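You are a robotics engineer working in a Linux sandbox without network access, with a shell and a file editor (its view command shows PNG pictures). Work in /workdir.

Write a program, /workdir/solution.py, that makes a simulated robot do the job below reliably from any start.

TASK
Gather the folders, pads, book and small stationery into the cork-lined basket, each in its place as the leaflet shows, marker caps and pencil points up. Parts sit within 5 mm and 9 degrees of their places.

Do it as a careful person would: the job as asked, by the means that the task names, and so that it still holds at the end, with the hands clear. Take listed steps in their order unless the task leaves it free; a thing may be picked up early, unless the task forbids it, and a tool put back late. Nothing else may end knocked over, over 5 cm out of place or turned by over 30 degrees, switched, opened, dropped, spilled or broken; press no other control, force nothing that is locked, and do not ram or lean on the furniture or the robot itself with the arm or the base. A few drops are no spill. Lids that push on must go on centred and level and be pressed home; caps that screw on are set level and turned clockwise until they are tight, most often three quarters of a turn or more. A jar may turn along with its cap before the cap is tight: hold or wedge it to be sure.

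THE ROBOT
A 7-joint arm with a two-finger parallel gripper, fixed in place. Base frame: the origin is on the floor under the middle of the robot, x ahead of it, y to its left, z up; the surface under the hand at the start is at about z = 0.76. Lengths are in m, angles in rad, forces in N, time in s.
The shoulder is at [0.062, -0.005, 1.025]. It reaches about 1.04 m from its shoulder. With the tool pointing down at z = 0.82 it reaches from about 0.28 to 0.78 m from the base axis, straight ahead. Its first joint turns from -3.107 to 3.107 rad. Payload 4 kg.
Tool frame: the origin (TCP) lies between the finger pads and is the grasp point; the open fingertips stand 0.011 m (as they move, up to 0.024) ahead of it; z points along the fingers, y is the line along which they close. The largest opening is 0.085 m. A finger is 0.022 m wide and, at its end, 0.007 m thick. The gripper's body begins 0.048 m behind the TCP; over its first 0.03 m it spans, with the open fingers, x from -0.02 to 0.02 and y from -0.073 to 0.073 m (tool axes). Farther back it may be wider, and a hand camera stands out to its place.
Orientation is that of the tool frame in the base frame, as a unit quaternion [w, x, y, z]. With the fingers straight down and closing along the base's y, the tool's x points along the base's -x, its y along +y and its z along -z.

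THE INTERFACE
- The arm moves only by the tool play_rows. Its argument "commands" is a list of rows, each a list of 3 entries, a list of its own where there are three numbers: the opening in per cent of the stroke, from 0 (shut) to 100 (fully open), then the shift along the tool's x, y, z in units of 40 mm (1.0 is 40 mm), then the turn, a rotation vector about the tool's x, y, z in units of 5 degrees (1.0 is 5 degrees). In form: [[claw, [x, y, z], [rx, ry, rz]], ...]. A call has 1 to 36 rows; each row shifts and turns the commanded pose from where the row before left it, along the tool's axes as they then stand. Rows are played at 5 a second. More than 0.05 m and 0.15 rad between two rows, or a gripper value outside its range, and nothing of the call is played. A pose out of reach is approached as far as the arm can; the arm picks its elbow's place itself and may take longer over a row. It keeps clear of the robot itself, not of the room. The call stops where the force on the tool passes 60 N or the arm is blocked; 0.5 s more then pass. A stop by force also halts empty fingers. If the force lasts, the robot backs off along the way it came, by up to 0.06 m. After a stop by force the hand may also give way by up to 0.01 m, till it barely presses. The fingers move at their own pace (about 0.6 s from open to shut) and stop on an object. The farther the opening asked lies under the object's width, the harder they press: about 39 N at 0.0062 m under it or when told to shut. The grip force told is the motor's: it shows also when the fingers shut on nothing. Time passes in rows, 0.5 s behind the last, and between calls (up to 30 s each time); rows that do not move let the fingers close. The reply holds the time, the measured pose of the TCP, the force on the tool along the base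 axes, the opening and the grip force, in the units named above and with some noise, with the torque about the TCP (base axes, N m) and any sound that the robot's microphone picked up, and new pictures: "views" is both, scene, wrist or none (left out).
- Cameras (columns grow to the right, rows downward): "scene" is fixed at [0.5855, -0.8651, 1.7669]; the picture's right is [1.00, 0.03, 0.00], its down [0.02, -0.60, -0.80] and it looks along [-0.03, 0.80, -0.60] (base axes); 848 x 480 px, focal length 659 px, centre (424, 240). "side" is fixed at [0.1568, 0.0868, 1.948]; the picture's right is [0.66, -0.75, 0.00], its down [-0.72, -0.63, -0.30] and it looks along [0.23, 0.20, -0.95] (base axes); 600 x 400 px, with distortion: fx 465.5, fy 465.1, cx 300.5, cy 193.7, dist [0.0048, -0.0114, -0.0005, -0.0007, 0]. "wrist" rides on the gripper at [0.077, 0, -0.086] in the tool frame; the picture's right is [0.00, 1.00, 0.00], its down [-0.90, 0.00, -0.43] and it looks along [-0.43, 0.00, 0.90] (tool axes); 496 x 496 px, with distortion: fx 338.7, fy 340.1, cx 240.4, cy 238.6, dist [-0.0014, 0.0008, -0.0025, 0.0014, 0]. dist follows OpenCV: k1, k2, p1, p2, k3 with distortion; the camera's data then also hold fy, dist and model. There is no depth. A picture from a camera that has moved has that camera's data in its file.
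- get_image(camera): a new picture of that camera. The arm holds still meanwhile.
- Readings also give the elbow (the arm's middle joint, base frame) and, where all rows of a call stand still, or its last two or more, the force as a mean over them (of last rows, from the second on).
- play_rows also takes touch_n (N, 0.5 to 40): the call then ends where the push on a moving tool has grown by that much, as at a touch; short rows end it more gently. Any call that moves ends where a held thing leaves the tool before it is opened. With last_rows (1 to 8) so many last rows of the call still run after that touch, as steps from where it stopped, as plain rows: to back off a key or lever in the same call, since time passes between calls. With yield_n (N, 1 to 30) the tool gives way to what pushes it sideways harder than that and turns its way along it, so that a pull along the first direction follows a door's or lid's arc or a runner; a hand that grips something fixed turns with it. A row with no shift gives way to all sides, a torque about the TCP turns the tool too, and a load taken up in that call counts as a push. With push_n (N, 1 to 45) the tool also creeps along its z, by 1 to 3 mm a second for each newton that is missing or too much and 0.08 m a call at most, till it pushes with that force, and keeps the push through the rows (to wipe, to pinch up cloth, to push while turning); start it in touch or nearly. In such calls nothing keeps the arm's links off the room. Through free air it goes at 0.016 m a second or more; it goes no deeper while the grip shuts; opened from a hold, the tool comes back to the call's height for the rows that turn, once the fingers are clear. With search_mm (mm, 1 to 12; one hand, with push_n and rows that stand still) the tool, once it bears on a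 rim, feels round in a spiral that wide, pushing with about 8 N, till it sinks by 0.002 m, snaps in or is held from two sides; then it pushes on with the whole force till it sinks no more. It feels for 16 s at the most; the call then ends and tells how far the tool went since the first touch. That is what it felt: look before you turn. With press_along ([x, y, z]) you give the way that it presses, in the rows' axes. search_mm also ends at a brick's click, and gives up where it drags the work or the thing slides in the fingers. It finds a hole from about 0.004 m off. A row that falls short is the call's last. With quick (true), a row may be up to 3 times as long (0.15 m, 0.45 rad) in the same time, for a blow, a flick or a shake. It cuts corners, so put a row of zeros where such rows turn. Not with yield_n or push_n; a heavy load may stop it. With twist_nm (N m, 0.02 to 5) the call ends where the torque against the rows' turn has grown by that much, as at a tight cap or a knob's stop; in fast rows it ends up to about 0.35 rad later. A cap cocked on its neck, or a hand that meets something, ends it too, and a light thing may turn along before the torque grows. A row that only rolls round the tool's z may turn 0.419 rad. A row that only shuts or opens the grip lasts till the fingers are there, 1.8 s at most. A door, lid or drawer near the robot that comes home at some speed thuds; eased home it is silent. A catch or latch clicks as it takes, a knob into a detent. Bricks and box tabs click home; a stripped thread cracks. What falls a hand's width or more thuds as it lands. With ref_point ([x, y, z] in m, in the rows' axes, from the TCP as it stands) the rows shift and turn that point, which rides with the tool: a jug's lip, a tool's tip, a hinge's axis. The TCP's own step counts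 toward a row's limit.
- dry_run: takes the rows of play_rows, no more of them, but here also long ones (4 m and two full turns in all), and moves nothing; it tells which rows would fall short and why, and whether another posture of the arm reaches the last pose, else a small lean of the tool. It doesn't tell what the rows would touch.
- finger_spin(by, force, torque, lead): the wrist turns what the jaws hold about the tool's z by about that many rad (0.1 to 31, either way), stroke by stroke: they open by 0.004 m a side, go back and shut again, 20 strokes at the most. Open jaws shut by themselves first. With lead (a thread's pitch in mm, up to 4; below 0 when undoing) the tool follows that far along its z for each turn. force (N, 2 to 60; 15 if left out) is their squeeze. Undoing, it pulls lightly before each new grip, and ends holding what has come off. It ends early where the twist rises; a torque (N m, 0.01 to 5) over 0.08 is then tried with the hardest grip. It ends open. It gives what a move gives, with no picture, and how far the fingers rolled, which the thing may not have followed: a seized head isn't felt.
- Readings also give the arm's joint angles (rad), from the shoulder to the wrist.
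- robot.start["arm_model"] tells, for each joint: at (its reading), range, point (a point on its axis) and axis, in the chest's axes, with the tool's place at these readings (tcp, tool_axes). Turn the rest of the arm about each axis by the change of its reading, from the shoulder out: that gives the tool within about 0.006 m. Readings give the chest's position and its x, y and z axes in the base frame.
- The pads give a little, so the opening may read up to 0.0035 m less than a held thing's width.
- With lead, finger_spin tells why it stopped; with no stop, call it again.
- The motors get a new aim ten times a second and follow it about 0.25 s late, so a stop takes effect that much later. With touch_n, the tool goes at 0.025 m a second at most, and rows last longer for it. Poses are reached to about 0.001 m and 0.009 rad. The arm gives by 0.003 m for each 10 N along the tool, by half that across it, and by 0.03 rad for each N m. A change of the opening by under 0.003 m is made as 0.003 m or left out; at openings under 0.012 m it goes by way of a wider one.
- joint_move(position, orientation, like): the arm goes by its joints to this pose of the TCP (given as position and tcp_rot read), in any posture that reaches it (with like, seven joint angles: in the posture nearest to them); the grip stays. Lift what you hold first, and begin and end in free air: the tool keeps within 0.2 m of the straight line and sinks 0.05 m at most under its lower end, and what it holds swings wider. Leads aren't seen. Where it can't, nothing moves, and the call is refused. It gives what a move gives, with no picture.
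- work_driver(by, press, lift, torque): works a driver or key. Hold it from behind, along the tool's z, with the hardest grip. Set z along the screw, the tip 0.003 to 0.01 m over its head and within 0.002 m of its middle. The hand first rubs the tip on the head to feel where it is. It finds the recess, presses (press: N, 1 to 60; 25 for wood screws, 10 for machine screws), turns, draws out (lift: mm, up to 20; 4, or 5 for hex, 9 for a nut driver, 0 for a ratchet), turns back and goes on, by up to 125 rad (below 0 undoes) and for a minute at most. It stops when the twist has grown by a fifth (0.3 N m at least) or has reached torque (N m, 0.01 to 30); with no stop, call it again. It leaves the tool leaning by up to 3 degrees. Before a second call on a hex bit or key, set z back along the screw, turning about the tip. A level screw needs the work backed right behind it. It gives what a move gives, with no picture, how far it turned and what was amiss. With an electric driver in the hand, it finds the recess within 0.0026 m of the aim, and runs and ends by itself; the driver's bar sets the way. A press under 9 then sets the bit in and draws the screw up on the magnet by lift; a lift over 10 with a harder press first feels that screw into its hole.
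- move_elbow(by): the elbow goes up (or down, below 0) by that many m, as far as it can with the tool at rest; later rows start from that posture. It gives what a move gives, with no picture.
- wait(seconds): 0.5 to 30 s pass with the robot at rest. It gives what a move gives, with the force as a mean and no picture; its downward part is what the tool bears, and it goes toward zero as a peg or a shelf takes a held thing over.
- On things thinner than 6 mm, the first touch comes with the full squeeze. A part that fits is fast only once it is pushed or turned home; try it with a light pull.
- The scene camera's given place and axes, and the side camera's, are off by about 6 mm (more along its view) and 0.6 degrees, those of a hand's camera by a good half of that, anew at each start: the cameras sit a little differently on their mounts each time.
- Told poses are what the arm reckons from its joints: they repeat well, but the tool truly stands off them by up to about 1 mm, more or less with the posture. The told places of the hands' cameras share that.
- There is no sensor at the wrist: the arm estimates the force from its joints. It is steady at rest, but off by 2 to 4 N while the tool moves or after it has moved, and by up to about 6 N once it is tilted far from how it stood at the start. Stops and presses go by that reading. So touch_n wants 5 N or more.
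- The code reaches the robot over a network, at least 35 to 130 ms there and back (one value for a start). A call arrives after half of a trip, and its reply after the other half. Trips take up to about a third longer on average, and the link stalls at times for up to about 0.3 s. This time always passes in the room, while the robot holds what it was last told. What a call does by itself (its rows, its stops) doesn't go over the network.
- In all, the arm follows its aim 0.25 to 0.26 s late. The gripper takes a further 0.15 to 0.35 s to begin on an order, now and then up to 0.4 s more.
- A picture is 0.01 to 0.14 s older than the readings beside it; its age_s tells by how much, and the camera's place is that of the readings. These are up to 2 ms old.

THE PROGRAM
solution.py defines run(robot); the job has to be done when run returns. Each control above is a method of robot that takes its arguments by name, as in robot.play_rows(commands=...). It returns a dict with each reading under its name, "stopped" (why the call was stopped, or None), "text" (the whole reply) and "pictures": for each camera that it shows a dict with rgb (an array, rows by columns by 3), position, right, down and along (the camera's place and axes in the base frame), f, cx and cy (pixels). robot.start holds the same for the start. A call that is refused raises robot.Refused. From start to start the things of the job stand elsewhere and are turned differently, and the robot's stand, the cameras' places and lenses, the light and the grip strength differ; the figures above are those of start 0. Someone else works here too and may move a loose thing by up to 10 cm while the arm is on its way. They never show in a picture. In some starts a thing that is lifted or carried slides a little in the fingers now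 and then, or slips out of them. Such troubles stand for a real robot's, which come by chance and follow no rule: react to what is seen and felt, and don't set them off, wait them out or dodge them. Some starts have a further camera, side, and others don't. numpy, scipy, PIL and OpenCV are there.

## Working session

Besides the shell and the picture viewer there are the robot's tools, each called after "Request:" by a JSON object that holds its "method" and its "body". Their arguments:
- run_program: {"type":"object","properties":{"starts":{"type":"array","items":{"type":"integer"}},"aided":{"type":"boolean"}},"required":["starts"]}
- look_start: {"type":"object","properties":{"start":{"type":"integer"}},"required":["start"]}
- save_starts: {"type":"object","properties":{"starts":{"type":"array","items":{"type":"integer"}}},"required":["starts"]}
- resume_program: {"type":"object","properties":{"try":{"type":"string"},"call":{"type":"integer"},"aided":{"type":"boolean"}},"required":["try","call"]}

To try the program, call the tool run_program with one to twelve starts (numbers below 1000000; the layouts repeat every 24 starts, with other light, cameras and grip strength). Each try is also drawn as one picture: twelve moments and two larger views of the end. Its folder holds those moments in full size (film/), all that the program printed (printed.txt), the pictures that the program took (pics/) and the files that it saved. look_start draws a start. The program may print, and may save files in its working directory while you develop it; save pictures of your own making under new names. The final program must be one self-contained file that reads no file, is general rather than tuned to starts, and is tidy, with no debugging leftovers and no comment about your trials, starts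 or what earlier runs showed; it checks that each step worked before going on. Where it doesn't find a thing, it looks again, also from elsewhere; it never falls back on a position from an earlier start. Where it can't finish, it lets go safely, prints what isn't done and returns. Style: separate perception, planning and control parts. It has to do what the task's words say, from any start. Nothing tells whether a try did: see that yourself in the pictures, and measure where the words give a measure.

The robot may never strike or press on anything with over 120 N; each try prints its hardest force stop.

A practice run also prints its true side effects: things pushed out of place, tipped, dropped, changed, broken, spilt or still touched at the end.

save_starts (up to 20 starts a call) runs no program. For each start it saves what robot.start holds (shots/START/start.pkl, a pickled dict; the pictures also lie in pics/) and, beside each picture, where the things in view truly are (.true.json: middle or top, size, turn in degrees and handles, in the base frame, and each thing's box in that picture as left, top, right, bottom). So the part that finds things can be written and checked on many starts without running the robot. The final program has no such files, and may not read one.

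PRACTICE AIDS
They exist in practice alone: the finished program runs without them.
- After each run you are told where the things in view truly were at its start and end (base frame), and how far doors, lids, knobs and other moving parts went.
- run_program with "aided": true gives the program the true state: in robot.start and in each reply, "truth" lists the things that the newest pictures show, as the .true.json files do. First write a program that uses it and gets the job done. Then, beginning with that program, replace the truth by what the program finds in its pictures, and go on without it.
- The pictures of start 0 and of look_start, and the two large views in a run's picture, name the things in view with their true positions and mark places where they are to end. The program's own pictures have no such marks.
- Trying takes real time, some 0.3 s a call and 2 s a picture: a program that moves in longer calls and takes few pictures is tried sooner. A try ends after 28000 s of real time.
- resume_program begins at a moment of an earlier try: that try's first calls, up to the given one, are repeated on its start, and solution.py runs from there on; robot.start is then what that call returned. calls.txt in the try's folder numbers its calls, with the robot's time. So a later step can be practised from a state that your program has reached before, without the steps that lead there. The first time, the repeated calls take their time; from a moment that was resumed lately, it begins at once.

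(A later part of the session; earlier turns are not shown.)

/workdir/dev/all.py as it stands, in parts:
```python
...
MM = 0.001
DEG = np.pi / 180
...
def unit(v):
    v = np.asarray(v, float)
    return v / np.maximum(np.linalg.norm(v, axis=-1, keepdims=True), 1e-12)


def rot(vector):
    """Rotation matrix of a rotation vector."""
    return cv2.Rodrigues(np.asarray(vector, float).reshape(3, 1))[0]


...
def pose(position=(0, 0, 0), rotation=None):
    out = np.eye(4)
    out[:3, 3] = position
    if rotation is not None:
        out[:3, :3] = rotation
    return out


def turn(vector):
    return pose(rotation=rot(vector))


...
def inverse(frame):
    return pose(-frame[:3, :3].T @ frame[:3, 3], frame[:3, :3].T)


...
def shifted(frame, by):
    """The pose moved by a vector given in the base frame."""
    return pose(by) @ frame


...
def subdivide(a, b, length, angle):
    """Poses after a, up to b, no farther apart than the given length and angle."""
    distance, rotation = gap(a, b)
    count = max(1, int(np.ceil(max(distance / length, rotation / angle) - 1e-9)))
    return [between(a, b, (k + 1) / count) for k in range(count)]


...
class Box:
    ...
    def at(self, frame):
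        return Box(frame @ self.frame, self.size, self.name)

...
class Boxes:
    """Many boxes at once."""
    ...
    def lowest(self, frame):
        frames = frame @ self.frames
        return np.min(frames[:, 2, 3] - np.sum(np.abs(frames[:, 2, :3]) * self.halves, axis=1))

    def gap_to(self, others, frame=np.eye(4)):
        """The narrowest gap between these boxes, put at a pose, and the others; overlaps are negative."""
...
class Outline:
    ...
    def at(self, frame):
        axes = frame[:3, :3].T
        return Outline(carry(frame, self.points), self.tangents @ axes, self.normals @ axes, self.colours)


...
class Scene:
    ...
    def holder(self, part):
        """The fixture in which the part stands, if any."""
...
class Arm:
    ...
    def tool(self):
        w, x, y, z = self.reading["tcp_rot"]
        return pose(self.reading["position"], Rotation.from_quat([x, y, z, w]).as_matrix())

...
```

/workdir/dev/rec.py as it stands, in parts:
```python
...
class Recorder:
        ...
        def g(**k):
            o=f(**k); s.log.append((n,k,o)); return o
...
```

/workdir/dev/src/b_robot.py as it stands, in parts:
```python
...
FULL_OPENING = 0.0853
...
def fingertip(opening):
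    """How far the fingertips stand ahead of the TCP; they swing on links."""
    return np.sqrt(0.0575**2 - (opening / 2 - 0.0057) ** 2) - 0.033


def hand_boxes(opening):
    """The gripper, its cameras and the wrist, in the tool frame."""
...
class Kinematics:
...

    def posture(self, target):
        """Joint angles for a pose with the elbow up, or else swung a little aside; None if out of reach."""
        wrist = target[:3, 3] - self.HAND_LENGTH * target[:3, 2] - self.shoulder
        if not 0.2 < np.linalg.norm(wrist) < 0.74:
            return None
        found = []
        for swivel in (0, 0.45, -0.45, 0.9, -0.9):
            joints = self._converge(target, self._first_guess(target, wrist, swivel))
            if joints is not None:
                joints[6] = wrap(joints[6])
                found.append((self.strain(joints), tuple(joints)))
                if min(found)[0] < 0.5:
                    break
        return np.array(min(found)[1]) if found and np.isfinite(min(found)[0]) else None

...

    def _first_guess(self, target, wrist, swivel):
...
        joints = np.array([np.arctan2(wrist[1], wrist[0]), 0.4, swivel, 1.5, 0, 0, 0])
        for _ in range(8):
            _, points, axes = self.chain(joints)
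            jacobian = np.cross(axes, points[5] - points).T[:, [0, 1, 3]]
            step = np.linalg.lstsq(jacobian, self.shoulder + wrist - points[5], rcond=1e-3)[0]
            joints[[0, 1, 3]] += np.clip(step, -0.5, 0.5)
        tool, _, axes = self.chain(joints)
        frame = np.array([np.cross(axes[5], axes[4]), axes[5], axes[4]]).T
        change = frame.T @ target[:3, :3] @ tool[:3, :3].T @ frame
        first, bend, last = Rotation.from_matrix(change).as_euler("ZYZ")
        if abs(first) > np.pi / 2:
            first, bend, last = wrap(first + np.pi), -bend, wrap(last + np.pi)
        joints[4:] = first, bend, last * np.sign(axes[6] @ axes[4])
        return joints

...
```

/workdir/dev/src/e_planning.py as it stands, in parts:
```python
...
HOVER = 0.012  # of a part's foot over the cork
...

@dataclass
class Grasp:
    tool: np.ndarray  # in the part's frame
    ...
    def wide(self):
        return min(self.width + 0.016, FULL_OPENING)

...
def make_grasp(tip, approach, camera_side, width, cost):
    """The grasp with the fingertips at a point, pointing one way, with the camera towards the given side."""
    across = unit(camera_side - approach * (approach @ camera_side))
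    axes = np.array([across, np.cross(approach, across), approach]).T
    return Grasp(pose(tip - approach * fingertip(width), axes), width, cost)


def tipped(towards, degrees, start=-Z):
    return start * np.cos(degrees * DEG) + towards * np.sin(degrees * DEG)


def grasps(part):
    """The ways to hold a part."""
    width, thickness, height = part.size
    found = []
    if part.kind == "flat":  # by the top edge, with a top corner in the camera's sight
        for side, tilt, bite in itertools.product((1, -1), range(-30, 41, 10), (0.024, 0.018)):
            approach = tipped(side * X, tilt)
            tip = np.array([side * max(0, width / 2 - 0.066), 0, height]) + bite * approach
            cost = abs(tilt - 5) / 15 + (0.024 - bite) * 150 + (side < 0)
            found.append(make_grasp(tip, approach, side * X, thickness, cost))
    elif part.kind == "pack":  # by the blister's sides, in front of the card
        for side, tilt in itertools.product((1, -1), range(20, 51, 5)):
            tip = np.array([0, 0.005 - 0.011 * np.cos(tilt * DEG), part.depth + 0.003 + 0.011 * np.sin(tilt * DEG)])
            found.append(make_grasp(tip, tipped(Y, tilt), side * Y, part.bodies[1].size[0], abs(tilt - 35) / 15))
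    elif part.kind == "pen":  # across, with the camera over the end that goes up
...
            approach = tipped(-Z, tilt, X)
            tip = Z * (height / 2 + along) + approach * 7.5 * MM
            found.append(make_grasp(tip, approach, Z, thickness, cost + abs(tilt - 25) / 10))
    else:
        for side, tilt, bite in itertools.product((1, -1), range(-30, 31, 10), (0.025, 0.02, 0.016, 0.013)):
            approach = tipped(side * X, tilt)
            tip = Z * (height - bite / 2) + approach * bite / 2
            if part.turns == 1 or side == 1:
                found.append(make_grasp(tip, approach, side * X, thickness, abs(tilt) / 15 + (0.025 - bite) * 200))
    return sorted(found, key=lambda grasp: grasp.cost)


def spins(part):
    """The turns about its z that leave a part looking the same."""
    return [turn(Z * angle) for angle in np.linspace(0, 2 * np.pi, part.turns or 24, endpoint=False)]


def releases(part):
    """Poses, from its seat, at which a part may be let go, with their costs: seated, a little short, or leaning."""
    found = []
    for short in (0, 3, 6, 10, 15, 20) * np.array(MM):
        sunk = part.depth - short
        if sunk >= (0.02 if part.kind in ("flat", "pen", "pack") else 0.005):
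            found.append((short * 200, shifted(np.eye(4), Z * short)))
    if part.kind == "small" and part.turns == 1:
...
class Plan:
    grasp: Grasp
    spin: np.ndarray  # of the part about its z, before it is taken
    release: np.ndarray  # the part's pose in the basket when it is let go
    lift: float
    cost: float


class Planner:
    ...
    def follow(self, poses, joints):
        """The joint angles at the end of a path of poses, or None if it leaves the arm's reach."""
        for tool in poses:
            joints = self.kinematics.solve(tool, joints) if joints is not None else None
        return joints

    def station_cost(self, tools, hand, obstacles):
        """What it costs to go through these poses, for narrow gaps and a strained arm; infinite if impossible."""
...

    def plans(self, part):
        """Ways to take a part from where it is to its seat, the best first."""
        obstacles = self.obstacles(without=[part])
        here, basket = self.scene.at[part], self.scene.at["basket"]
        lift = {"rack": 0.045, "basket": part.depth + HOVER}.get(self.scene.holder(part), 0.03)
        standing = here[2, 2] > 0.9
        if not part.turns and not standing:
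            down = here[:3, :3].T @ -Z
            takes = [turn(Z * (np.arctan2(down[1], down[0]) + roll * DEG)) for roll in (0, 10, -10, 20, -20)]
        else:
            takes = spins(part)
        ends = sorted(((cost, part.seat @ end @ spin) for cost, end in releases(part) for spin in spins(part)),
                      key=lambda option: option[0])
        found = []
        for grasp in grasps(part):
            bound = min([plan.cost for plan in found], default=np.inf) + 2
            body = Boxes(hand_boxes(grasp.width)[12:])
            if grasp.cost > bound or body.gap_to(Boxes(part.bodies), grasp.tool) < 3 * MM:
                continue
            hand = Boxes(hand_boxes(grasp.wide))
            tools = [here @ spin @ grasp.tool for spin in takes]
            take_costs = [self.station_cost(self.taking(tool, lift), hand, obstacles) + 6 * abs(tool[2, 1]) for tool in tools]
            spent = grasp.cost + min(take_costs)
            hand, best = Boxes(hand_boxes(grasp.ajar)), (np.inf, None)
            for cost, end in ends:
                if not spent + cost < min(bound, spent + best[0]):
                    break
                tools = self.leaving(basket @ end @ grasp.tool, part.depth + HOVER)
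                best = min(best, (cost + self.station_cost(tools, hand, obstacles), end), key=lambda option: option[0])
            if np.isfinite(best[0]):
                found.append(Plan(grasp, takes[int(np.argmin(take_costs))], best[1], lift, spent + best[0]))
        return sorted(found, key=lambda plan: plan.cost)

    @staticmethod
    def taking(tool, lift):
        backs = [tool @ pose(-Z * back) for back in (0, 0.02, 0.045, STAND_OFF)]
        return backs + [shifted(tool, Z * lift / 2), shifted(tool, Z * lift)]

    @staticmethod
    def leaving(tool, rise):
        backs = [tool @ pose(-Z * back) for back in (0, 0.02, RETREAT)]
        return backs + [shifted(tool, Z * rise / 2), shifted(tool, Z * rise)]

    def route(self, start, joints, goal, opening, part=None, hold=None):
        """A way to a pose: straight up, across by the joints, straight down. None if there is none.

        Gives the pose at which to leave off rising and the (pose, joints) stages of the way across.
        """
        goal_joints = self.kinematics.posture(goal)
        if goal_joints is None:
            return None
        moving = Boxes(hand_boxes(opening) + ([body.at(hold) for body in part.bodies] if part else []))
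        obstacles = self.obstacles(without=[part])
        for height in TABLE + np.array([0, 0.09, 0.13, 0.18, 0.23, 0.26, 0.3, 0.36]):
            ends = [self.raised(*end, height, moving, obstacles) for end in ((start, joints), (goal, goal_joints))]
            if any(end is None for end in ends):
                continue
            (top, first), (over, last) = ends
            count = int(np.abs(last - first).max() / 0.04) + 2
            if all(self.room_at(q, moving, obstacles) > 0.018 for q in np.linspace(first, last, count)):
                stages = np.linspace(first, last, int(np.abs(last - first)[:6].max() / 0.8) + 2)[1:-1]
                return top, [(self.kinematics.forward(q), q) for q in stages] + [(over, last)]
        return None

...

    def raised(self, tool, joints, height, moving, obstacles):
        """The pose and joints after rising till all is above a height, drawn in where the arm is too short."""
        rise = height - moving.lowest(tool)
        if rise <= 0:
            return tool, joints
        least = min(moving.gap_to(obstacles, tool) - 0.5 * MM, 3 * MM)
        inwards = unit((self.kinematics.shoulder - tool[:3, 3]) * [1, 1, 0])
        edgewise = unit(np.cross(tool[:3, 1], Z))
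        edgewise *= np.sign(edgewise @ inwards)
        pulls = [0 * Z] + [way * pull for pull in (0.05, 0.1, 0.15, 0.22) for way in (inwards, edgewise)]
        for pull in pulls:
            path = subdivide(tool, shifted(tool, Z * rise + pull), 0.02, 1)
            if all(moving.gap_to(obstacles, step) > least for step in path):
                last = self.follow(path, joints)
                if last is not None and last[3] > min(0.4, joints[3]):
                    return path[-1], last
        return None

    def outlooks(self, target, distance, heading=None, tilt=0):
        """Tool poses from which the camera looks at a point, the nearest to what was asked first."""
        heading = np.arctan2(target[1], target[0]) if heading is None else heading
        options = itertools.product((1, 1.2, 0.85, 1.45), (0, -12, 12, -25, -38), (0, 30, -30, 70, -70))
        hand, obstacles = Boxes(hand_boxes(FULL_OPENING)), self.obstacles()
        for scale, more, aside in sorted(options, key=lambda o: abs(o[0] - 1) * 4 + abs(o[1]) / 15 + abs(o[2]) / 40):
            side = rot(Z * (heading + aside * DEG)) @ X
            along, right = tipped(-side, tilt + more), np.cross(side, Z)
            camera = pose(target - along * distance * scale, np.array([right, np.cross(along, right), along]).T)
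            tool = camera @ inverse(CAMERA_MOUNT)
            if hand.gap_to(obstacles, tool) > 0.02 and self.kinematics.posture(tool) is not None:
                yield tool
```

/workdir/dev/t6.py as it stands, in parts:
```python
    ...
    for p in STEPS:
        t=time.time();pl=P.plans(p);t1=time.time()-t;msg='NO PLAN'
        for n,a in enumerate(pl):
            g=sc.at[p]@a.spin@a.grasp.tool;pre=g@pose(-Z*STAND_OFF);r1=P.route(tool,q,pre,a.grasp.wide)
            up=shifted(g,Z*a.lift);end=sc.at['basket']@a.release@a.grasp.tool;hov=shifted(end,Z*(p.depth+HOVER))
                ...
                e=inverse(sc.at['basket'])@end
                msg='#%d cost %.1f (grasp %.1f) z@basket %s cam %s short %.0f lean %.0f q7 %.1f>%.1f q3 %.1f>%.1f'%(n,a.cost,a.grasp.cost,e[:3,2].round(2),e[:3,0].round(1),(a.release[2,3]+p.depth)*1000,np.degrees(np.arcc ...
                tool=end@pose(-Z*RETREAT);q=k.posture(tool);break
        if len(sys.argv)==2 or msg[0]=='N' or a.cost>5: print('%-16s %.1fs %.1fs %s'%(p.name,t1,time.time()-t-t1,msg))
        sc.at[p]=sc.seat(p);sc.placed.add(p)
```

```bash
cd /workdir && python3 - <<'E'
p='/workdir/dev/src/e_planning.py';s=open(p).read()
i=s.index('def grasps(part):');j=s.index('@dataclass\nclass Plan:')
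s=s[:i]+'''def grasps(part):
    """The ways to hold a part."""
    width, thickness, height = part.size
    found = []
    if part.kind in ("flat", "pack"):  # by the top edge, with a top corner in the camera's sight
        sheet = part.bodies[0]
        bites = (0.024, 0.018) if part.kind == "flat" else (0.016, 0.012)
        for side, tilt, bite in itertools.product((1, -1), range(-40, 41, 10), bites):
            approach = tipped(side * X, tilt)
            tip = np.array([side * max(0, width / 2 - 0.066), sheet.frame[1, 3], height]) + bite * approach
            cost = abs(tilt - 5) / 15 + (bites[0] - bite) * 150 + (side < 0)
            found.append(make_grasp(tip, approach, side * X, sheet.size[1], cost))
    elif part.kind == "pen":  # across, with the camera over the end that goes up
        for tilt, (along, cost) in itertools.product(range(0, 36, 5), ((0.02, 0), (0.059, 2))):
            approach = tipped(-Z, tilt, X)
            tip = Z * (height / 2 + along) + approach * 7.5 * MM
            found.append(make_grasp(tip, approach, Z, thickness, cost + abs(tilt - 25) / 10))
    else:  # from above, across its thickness or, if that fits, along its width
        ways = [(X, thickness, 0)] + ([(Y, width, 4)] if thickness < width < FULL_OPENING - 0.012 else [])
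        for (axis, span, cost), side in itertools.product(ways, (1, -1) if part.turns == 1 else (1,)):
            for tilt, bite in itertools.product(range(-30, 31, 10), (0.025, 0.02, 0.016, 0.013)):
                approach = tipped(side * axis, tilt)
                tip = Z * (height - bite / 2) + approach * bite / 2
                if bite >= 0.02 or not cost:
                    found.append(make_grasp(tip, approach, side * axis, span, cost + abs(tilt) / 15 + (0.025 - bite) * 200))
    return sorted(found, key=lambda grasp: grasp.cost)


def spins(part):
    """The turns about its z that leave a part looking the same."""
    return [turn(Z * angle) for angle in np.linspace(0, 2 * np.pi, part.turns or 24, endpoint=False)]


def takes(part, frame, grasp):
    """Where the tool may be, in the part's frame, to get that grasp, with the costs.

    The hand may lean sideways a little on a loose part: the part then turns to lie flat between the pads.
    """
    if not part.turns and frame[2, 2] < 0.9:
        down = frame[:3, :3].T @ -Z
        rolls = np.array([0, 10, -10, 20, -20]) * DEG
        return [(abs(roll) * 6, turn(Z * (np.arctan2(down[1], down[0]) + roll)) @ grasp.tool) for roll in rolls]
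    contact = pose(Z * (fingertip(grasp.width) - 5 * MM))
    rolls = np.array([0, 7, -7, 14, -14] if part.kind == "small" and part.turns else [0]) * DEG
    return [(abs(roll) * 20, spin @ grasp.tool @ contact @ turn(X * roll) @ inverse(contact))
            for roll in rolls for spin in spins(part)]


def releases(part):
    """Poses in the basket at which a part may be let go, with their costs: seated, a little short, or leaning."""
    found = []
    for short in np.array([0, 3, 6, 10, 15, 20]) * MM:
        if part.depth - short >= (0.005 if part.kind == "small" else 0.02):
            found.append((short * 200, pose(Z * short)))
    if part.turns == 1 and part.kind != "flat":
        for lean, sunk in itertools.product(np.arange(4, 25, 2) * DEG, np.array([16, 13, 10, 8, 6.5, 5]) * MM):
            fits = part.size[1] * np.cos(lean) + sunk * np.tan(lean) < part.mouth[3] - 2 * MM
            if fits and part.depth / 3 < sunk < part.depth:
                foot = Y * sunk * np.tan(lean) / 2 + Z * (part.depth - sunk + part.size[1] / 2 * np.sin(lean))
                found.append((lean / DEG / 6 + (part.depth - sunk) * 300, pose(foot, rot(X * lean))))
    return sorted(((cost, part.seat @ end @ spin) for cost, end in found for spin in spins(part)), key=lambda o: o[0])


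def cheapest(options, extra_cost, bound=np.inf):
    """The best of (cost, option) pairs in rising order, once each one's extra cost is added."""
    best = (bound, None)
    for cost, option in options:
        if cost >= best[0]:
            break
        best = min(best, (cost + extra_cost(option), option), key=lambda pair: pair[0])
    return best


'''+s[j:]
s=s.replace("    spin: np.ndarray  # of the part about its z, before it is taken\n","    take: np.ndarray  # the tool's pose in the part's frame before the fingers close\n")
i=s.index('    def plans(self, part):');j=s.index('    @staticmethod\n    def taking')
s=s[:i]+'''    def plans(self, part):
        """Ways to take a part from where it is to its seat, the best first."""
        obstacles = self.obstacles(without=[part])
        here, basket = self.scene.at[part], self.scene.at["basket"]
        lift = {"rack": 0.045, "basket": part.depth + HOVER}.get(self.scene.holder(part), 0.03)
        ends, found = releases(part), []
        for grasp in grasps(part):
            found.sort(key=lambda plan: plan.cost)
            while found and found[0].cost <= grasp.cost:
                yield found.pop(0)
            if Boxes(hand_boxes(grasp.width)[12:]).gap_to(Boxes(part.bodies), grasp.tool) < 3 * MM:
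                continue
            wide, ajar = Boxes(hand_boxes(grasp.wide)), Boxes(hand_boxes(grasp.ajar))
            first, take = cheapest(takes(part, here, grasp),
                                   lambda tool: self.station_cost(self.taking(here @ tool, lift), wide, obstacles))
            if take is not None:
                last, end = cheapest(ends, lambda end: self.station_cost(
                    self.leaving(basket @ end @ grasp.tool, part.depth + HOVER), ajar, obstacles))
                if end is not None:
                    found.append(Plan(grasp, take, end, lift, grasp.cost + first + last))
        yield from sorted(found, key=lambda plan: plan.cost)

'''+s[j:]
s=s.replace("return min(self.width + 0.016, FULL_OPENING)","return min(self.width + 0.014, FULL_OPENING)")
s=s.replace("[0, 0.09, 0.13, 0.18, 0.23, 0.26, 0.3, 0.36]","[0, 0.09, 0.13, 0.18, 0.22, 0.245, 0.265, 0.3, 0.36]")
i=s.index('    def raised(');j=s.index('    def outlooks')
s=s[:i]+'''    def raised(self, tool, joints, height, moving, obstacles):
        """The pose and joints after rising till all is above a height; drawn in or tipped if the arm is too short."""
        if moving.lowest(tool) >= height:
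            return tool, joints
        least = min(moving.gap_to(obstacles, tool) - 0.5 * MM, 3 * MM)
        inwards = unit((self.kinematics.shoulder - tool[:3, 3]) * [1, 1, 0])
        edgewise = unit(np.cross(tool[:3, 1], Z))
        edgewise *= np.sign(edgewise @ inwards)
        pulls = [0 * Z] + [way * pull for pull in (0.05, 0.1, 0.15, 0.22, 0.3) for way in (inwards, edgewise)]
        for tip, pull in itertools.product(np.array([0, 12, 24]) * DEG, pulls):
            top = pose(tool[:3, 3] + pull, rot(np.cross(Z, edgewise) * tip) @ tool[:3, :3])
            top = shifted(top, Z * (height - moving.lowest(top)))
            if self.kinematics.stretch(top) < max(0.72, self.kinematics.stretch(tool)):
                path = subdivide(tool, top, 0.02, 0.1)
                if all(moving.gap_to(obstacles, step) > least for step in path):
                    last = self.follow(path, joints)
                    if last is not None:
                        return top, last
        return None

'''+s[j:]
open(p,'w').write(s)
p='/workdir/dev/src/b_robot.py';s=open(p).read()
s=s.replace('''        wrist = target[:3, 3] - self.HAND_LENGTH * target[:3, 2] - self.shoulder
        if not 0.2 < np.linalg.norm(wrist) < 0.74:
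            return None
''','''        if not 0.2 < self.stretch(target) < 0.74:
            return None
''').replace("self._first_guess(target, wrist, swivel))","self._first_guess(target, swivel))").replace('''    def _first_guess(self, target, wrist, swivel):''','''    def _first_guess(self, target, swivel):''').replace('''        joints = np.array([np.arctan2(wrist[1], wrist[0]), 0.4, swivel''','''        wrist = self._wrist(target)
        joints = np.array([np.arctan2(wrist[1], wrist[0]), 0.4, swivel''').replace('''    def posture(self, target):''','''    def _wrist(self, tool):
        return tool[:3, 3] - self.HAND_LENGTH * tool[:3, 2] - self.shoulder

    def stretch(self, tool):
        """How far the wrist is from the shoulder."""
        return np.linalg.norm(self._wrist(tool))

    def posture(self, target):''')
open(p,'w').write(s)
p='/workdir/dev/t6.py';s=open(p).read()
s=s.replace("sc.at[p]@a.spin@a.grasp.tool","sc.at[p]@a.take").replace("        t=time.time();pl","        if p not in sc.at: print(p.name,'not found');continue\n        t=time.time();pl").replace("a.cost>5","a.cost>8").replace("e[:3,0].round(1),","(e[:3,0].round(1),'roll %.0f'%np.degrees(np.arcsin(g[2,1]))),")
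open(p,'w').write(s)
E
python3 dev/t6.py 3 | cut -c1-190 | grep -E 'batt|stapler|steno|manila'; python3 dev/t6.py 0 1 5 8 10| cut -c1-190
```

```text
manila folder    0.0s 0.2s #0 cost 1.4 (grasp 1.3) z@basket [-0.  0. -1.] cam (array([-1.,  0., -0.]), 'roll -2') short 0 lean 0 q7 2.7>1.6 q3 0.0>0.0
blue steno pad   0.0s 0.5s #0 cost 2.4 (grasp 1.2) z@basket [-0.  0. -1.] cam (array([ 1., -0.,  0.]), 'roll 0') short 6 lean 0 q7 -0.2>-1.3 q3 0.0>0.0
yellow steno pad 0.0s 0.6s #0 cost 4.1 (grasp 1.9) z@basket [ 0.34 -0.   -0.94] cam (array([ 0.9, -0. ,  0.3]), 'roll 0') short 10 lean 0 q7 -0.3>-1.8 q3 0.0>0.0
battery pack     0.0s 0.4s NO PLAN
yellow stapler   0.0s 1.6s #0 cost 12.8 (grasp 5.7) z@basket [-0.    0.44 -0.9 ] cam (array([-0. , -0.9, -0.4]), 'roll -0') short 11 lean 16 q7 -2.2>-1.4 q3 0.0>0.0
red stapler      0.0s 2.4s #0 cost 7.1 (grasp 2.4) z@basket [ 0.    0.31 -0.95] cam (array([ 1., -0.,  0.]), 'roll 0') short 8 lean 18 q7 1.0>-1.7 q3 0.0>0.0
start 0
battery pack     0.0s 0.3s NO PLAN
start 1
battery pack     0.0s 0.3s NO PLAN
yellow stapler   0.0s 1.5s #0 cost 17.5 (grasp 5.0) z@basket [ 0.    0.41 -0.91] cam (array([ 0. , -0.9, -0.4]), 'roll -0') short 11 lean 24 q7 2.0>-2.0 q3 -0.5>-0.5
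red stapler      0.0s 3.9s #0 cost 9.6 (grasp 3.1) z@basket [ 0.17  0.3  -0.94] cam (array([-1. ,  0.1, -0.2]), 'roll -0') short 10 lean 18 q7 0.7>0.4 q3 0.0>0.0
start 5
battery pack     0.0s 0.4s NO PLAN
green marker     0.0s 0.8s #0 cost 8.4 (grasp 4.5) z@basket [-0.71  0.71  0.  ] cam (array([-0.,  0.,  1.]), 'roll 20') short 0 lean 0 q7 0.6>2.6 q3 0.0>-0.5
red stapler      0.0s 3.6s #0 cost 8.3 (grasp 2.4) z@basket [ 0.    0.31 -0.95] cam (array([-1., -0.,  0.]), 'roll -0') short 8 lean 18 q7 0.8>1.8 q3 0.0>0.0
staple box not found
start 8
battery pack     0.0s 0.4s NO PLAN
red stapler      0.0s 1.7s #0 cost 9.7 (grasp 2.4) z@basket [ 0.    0.31 -0.95] cam (array([ 1.,  0., -0.]), 'roll 7') short 8 lean 18 q7 1.7>-1.9 q3 0.0>0.0
start 10
battery pack     0.0s 0.3s NO PLAN
```

```bash
cd /workdir && wc -l dev/src/*.py && cat dev/src/a_geometry.py dev/src/b_robot.py
```

```text
  171 dev/src/a_geometry.py
  140 dev/src/b_robot.py
  162 dev/src/c1_shapes.py
  147 dev/src/c2_things.py
   67 dev/src/d1_views.py
  149 dev/src/d2_fits.py
  161 dev/src/d3_scene.py
  248 dev/src/e_planning.py
   90 dev/src/f_control.py
 1335 total
"""Fills the cork-lined basket with the stationery, step by step as its leaflet shows.

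Parts: geometry helpers, what is known of the things, perception, planning, control, the job.
Poses are 4x4 matrices in the base frame; lengths are in metres, angles in radians.
"""
import itertools
from dataclasses import dataclass, field

import cv2
import numpy as np
from scipy.optimize import least_squares
from scipy.spatial import ConvexHull
from scipy.spatial.transform import Rotation

# ======================================================================================
# Geometry
# ======================================================================================

MM = 0.001
DEG = np.pi / 180
X, Y, Z = np.eye(3)


def unit(v):
    v = np.asarray(v, float)
    return v / np.maximum(np.linalg.norm(v, axis=-1, keepdims=True), 1e-12)


def rot(vector):
    """Rotation matrix of a rotation vector."""
    return cv2.Rodrigues(np.asarray(vector, float).reshape(3, 1))[0]


def rotvec(matrix):
    return Rotation.from_matrix(matrix[:3, :3]).as_rotvec()


def pose(position=(0, 0, 0), rotation=None):
    out = np.eye(4)
    out[:3, 3] = position
    if rotation is not None:
        out[:3, :3] = rotation
    return out


def turn(vector):
    return pose(rotation=rot(vector))


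def upright(x, y, z, yaw):
    return pose((x, y, z), rot(Z * yaw))


def twist(six):
    """Pose of a shift and a rotation vector."""
    return pose(six[:3], rot(six[3:6]))


def inverse(frame):
    return pose(-frame[:3, :3].T @ frame[:3, 3], frame[:3, :3].T)


def carry(frame, points):
    return np.asarray(points, float) @ frame[:3, :3].T + frame[:3, 3]


def shifted(frame, by):
    """The pose moved by a vector given in the base frame."""
    return pose(by) @ frame


def yaw_of(frame):
    return np.arctan2(frame[1, 0], frame[0, 0])


def wrap(angle):
    return (angle + np.pi) % (2 * np.pi) - np.pi


def gap(a, b):
    """Distance and angle between two poses."""
    return np.linalg.norm(a[:3, 3] - b[:3, 3]), np.linalg.norm(rotvec(a[:3, :3].T @ b[:3, :3]))


def between(a, b, share):
    step = rotvec(a[:3, :3].T @ b[:3, :3])
    return pose(a[:3, 3] + share * (b[:3, 3] - a[:3, 3]), a[:3, :3] @ rot(share * step))


def subdivide(a, b, length, angle):
    """Poses after a, up to b, no farther apart than the given length and angle."""
    distance, rotation = gap(a, b)
    count = max(1, int(np.ceil(max(distance / length, rotation / angle) - 1e-9)))
    return [between(a, b, (k + 1) / count) for k in range(count)]


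def box_corners(size, centre=(0, 0, 0)):
    return np.array(list(itertools.product((-0.5, 0.5), repeat=3))) * size + centre


@dataclass
class Box:
    frame: np.ndarray
    size: np.ndarray
    name: str = ""

    @staticmethod
    def spanning(x, y, z, name=""):
        """The box between the given limits along the three axes."""
        limits = np.sort(np.array([x, y, z], float), axis=1)
        return Box(pose(limits.mean(1)), limits[:, 1] - limits[:, 0], name)

    @staticmethod
    def bar(a, b, width, thickness, name=""):
        """A bar from a to b with its ends drawn out; the width lies along x where it can."""
        a, b = np.asarray(a, float), np.asarray(b, float)
        along = unit(b - a)
        across = unit(np.cross(along, X if abs(along[0]) < 0.9 else Y))
        axes = np.array([np.cross(across, along), across, along]).T
        return Box(pose((a + b) / 2, axes), np.array([width, thickness, np.linalg.norm(b - a) + thickness]), name)

    def at(self, frame):
        return Box(frame @ self.frame, self.size, self.name)

    def grown(self, by):
        return Box(self.frame, self.size + 2 * np.asarray(by), self.name)

    def corners(self):
        return carry(self.frame, box_corners(self.size))

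    def blocks(self, eye, points):
        """Which of the points the box hides from the eye."""
        back = inverse(self.frame)
        start = carry(back, eye)
        way = carry(back, points) - start
        way[np.abs(way) < 1e-12] = 1e-12
        a, b = (-self.size / 2 - start) / way, (self.size / 2 - start) / way
        enter, leave = np.minimum(a, b).max(-1), np.maximum(a, b).min(-1)
        return (enter < leave) & (enter < 1) & (leave > 0)


class Boxes:
    """Many boxes at once."""

    WIDE = 0.03  # wider gaps all read as this

    def __init__(self, boxes):
        self.frames = np.array([box.frame for box in boxes]).reshape(-1, 4, 4)
        self.halves = np.array([box.size for box in boxes]).reshape(-1, 3) / 2

    def lowest(self, frame):
        frames = frame @ self.frames
        return np.min(frames[:, 2, 3] - np.sum(np.abs(frames[:, 2, :3]) * self.halves, axis=1))

    def gap_to(self, others, frame=np.eye(4)):
        """The narrowest gap between these boxes, put at a pose, and the others; overlaps are negative."""
        frames = frame @ self.frames
        offset = frames[:, None, :3, 3] - others.frames[None, :, :3, 3]
        local = np.einsum("nmi,mij->nmj", offset, others.frames[:, :3, :3])
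        outside = np.linalg.norm(np.maximum(np.abs(local) - others.halves, 0), axis=2)
        i, j = np.nonzero(outside - np.linalg.norm(self.halves, axis=1)[:, None] < self.WIDE)
        if not len(i):
            return self.WIDE
        mine, theirs = frames[i, :3, :3], others.frames[j, :3, :3]
        my_axes, their_axes = mine.transpose(0, 2, 1), theirs.transpose(0, 2, 1)
        crossed = np.cross(my_axes[:, :, None], their_axes[:, None, :]).reshape(-1, 9, 3)
        axes = unit(np.concatenate([my_axes, their_axes, crossed], axis=1))
        apart = np.abs(axes @ offset[i, j][:, :, None])
        apart -= np.abs(axes @ mine) @ self.halves[i][:, :, None] + np.abs(axes @ theirs) @ others.halves[j][:, :, None]
        apart[np.linalg.norm(axes, axis=2) < 0.5] = -np.inf
        return min(apart.max(1).min(), self.WIDE)
# ======================================================================================
# The robot's shape and kinematics
# ======================================================================================

FULL_OPENING = 0.0853
CAMERA_MOUNT = pose((0.077, 0, -0.086), rot(Y * -25.46 * DEG) @ rot(Z * 90 * DEG))
TOOL_DOWN = np.diag([1.0, -1.0, -1.0])  # fingers down, the camera towards +x


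def fingertip(opening):
    """How far the fingertips stand ahead of the TCP; they swing on links."""
    return np.sqrt(0.0575**2 - (opening / 2 - 0.0057) ** 2) - 0.033


def hand_boxes(opening):
    """The gripper, its cameras and the wrist, in the tool frame."""
    tip, half = fingertip(opening), opening / 2
    swing = np.arcsin(0.037 / 0.0575) - np.arcsin((half - 0.0057) / 0.0575) - 0.12
    boxes = []
    for side in (-1, 1):
        knuckle = np.array([0, side * (half + 0.0255), tip - 0.051])
        crank = np.array([0, side * (0.0306 + 0.0317 * np.cos(swing)), -0.0835 + 0.0317 * np.sin(swing)])
        root = np.array([0, side * (half + 0.0075), tip - 0.0445])
        boxes += [
            Box.spanning((-0.011, 0.011), (side * half, side * (half + 0.0075)), (tip - 0.038, tip), "pad"),
            Box.bar((0, side * (half + 0.005), tip - 0.024), root + Y * side * 0.002, 0.022, 0.01, "finger"),
            Box.bar((0, side * (half + 0.009), tip - 0.031), knuckle, 0.027, 0.011, "finger"),
            Box.bar(knuckle, crank, 0.027, 0.013, "finger"),
            Box.bar((0, side * 0.0306, -0.0835), crank, 0.02, 0.014, "finger"),
            Box.bar((0, side * 0.0132, -0.0775), root, 0.039, 0.012, "finger"),
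        ]
    return boxes + [
        Box.spanning((-0.031, 0.031), (-0.0425, 0.0425), (-0.11, -0.0635), "palm"),
        Box.spanning((-0.058, -0.03), (-0.021, 0.021), (-0.125, -0.075), "plug"),
        Box.spanning((0.062, 0.105), (-0.016, 0.016), (-0.122, -0.079), "camera"),
        Box.spanning((0.03, 0.07), (-0.008, 0.008), (-0.135, -0.098), "camera"),
        Box.spanning((0.03, 0.084), (-0.05, 0.05), (-0.175, -0.136), "camera"),
        Box.spanning((-0.04, 0.04), (-0.04, 0.04), (-0.22, -0.1), "wrist"),
        Box.spanning((-0.05, 0.05), (-0.05, 0.05), (-0.355, -0.22), "wrist"),
    ]


class Kinematics:
    """The arm as turns about its joints' axes; the spare freedom keeps the elbow up."""

    LIMIT_MARGIN = 0.06
    STRAIGHTEST_ELBOW = 0.2
    HAND_LENGTH = 0.31

    def __init__(self, start):
        model = start["arm_model"]
        chest = pose(start["chest position"], np.array(start["chest axes"]).T)
        self.zero = np.array(model["at"])
        self.axes = unit(model["axis"]) @ chest[:3, :3].T
        self.points = carry(chest, model["point"])
        self.tool = chest @ pose(model["tcp"], Rotation.from_matrix(np.array(model["tool_axes"]).T).as_matrix())
        self.low, self.high = (np.array(model["range"]) + [self.LIMIT_MARGIN, -self.LIMIT_MARGIN]).T
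        self.low[3] = self.STRAIGHTEST_ELBOW
        self.shoulder = self.points[1]

    def chain(self, joints):
        """The tool's pose, and a point on each joint's axis with that axis."""
        rotation, shift = np.eye(3), np.zeros(3)
        points, axes = np.empty((7, 3)), np.empty((7, 3))
        for k, change in enumerate(joints - self.zero):
            points[k], axes[k] = rotation @ self.points[k] + shift, rotation @ self.axes[k]
            rotation = rotation @ rot(self.axes[k] * change)
            shift = points[k] - rotation @ self.points[k]
        return pose(shift, rotation) @ self.tool, points, axes

    def forward(self, joints):
        return self.chain(joints)[0]

    def _wrist(self, tool):
        return tool[:3, 3] - self.HAND_LENGTH * tool[:3, 2] - self.shoulder

    def stretch(self, tool):
        """How far the wrist is from the shoulder."""
        return np.linalg.norm(self._wrist(tool))

    def posture(self, target):
        """Joint angles for a pose with the elbow up, or else swung a little aside; None if out of reach."""
        if not 0.2 < self.stretch(target) < 0.74:
            return None
        found = []
        for swivel in (0, 0.45, -0.45, 0.9, -0.9):
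            joints = self._converge(target, self._first_guess(target, swivel))
            if joints is not None:
                joints[6] = wrap(joints[6])
                found.append((self.strain(joints), tuple(joints)))
                if min(found)[0] < 0.5:
                    break
        return np.array(min(found)[1]) if found and np.isfinite(min(found)[0]) else None

    def strain(self, joints):
        """A cost that grows towards the joints' limits."""
        room = np.minimum(joints - self.low, self.high - joints)
        return np.inf if room.min() < 0 else np.sum(np.maximum(0, 1 - room / 0.25)) * 3 + abs(joints[2])

    def solve(self, target, seed):
        """Joint angles for a pose near to the seed; None if out of reach."""
        joints = self._converge(target, np.array(seed, float))
        return joints if joints is not None and np.isfinite(self.strain(joints)) else None

    def _converge(self, target, joints):
        for _ in range(40):
            tool, points, axes = self.chain(joints)
            spin = cv2.Rodrigues(target[:3, :3] @ tool[:3, :3].T)[0].ravel()
            error = np.r_[target[:3, 3] - tool[:3, 3], 0.3 * spin]
            if np.abs(error).max() < 2e-4:
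                return joints
            jacobian = np.vstack([np.cross(axes, tool[:3, 3] - points).T, 0.3 * axes.T])
            jacobian[:, 2] = 0
            step = jacobian.T @ np.linalg.solve(jacobian @ jacobian.T + 1e-4 * np.eye(6), error)
            joints = joints + step * min(1, 0.5 / np.abs(step).max())
        return None

    def _first_guess(self, target, swivel):
        """Puts the wrist in its place, then turns its three joints, the first of them as little as can be."""
        wrist = self._wrist(target)
        joints = np.array([np.arctan2(wrist[1], wrist[0]), 0.4, swivel, 1.5, 0, 0, 0])
        for _ in range(8):
            _, points, axes = self.chain(joints)
            jacobian = np.cross(axes, points[5] - points).T[:, [0, 1, 3]]
            step = np.linalg.lstsq(jacobian, self.shoulder + wrist - points[5], rcond=1e-3)[0]
            joints[[0, 1, 3]] += np.clip(step, -0.5, 0.5)
        tool, _, axes = self.chain(joints)
        frame = np.array([np.cross(axes[5], axes[4]), axes[5], axes[4]]).T
        change = frame.T @ target[:3, :3] @ tool[:3, :3].T @ frame
        first, bend, last = Rotation.from_matrix(change).as_euler("ZYZ")
        if abs(first) > np.pi / 2:
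            first, bend, last = wrap(first + np.pi), -bend, wrap(last + np.pi)
        joints[4:] = first, bend, last * np.sign(axes[6] @ axes[4])
        return joints

    def forearm(self, joints):
        points = self.chain(joints)[1]
        return Box.bar(points[3], points[5], 0.11, 0.11, "forearm")
```

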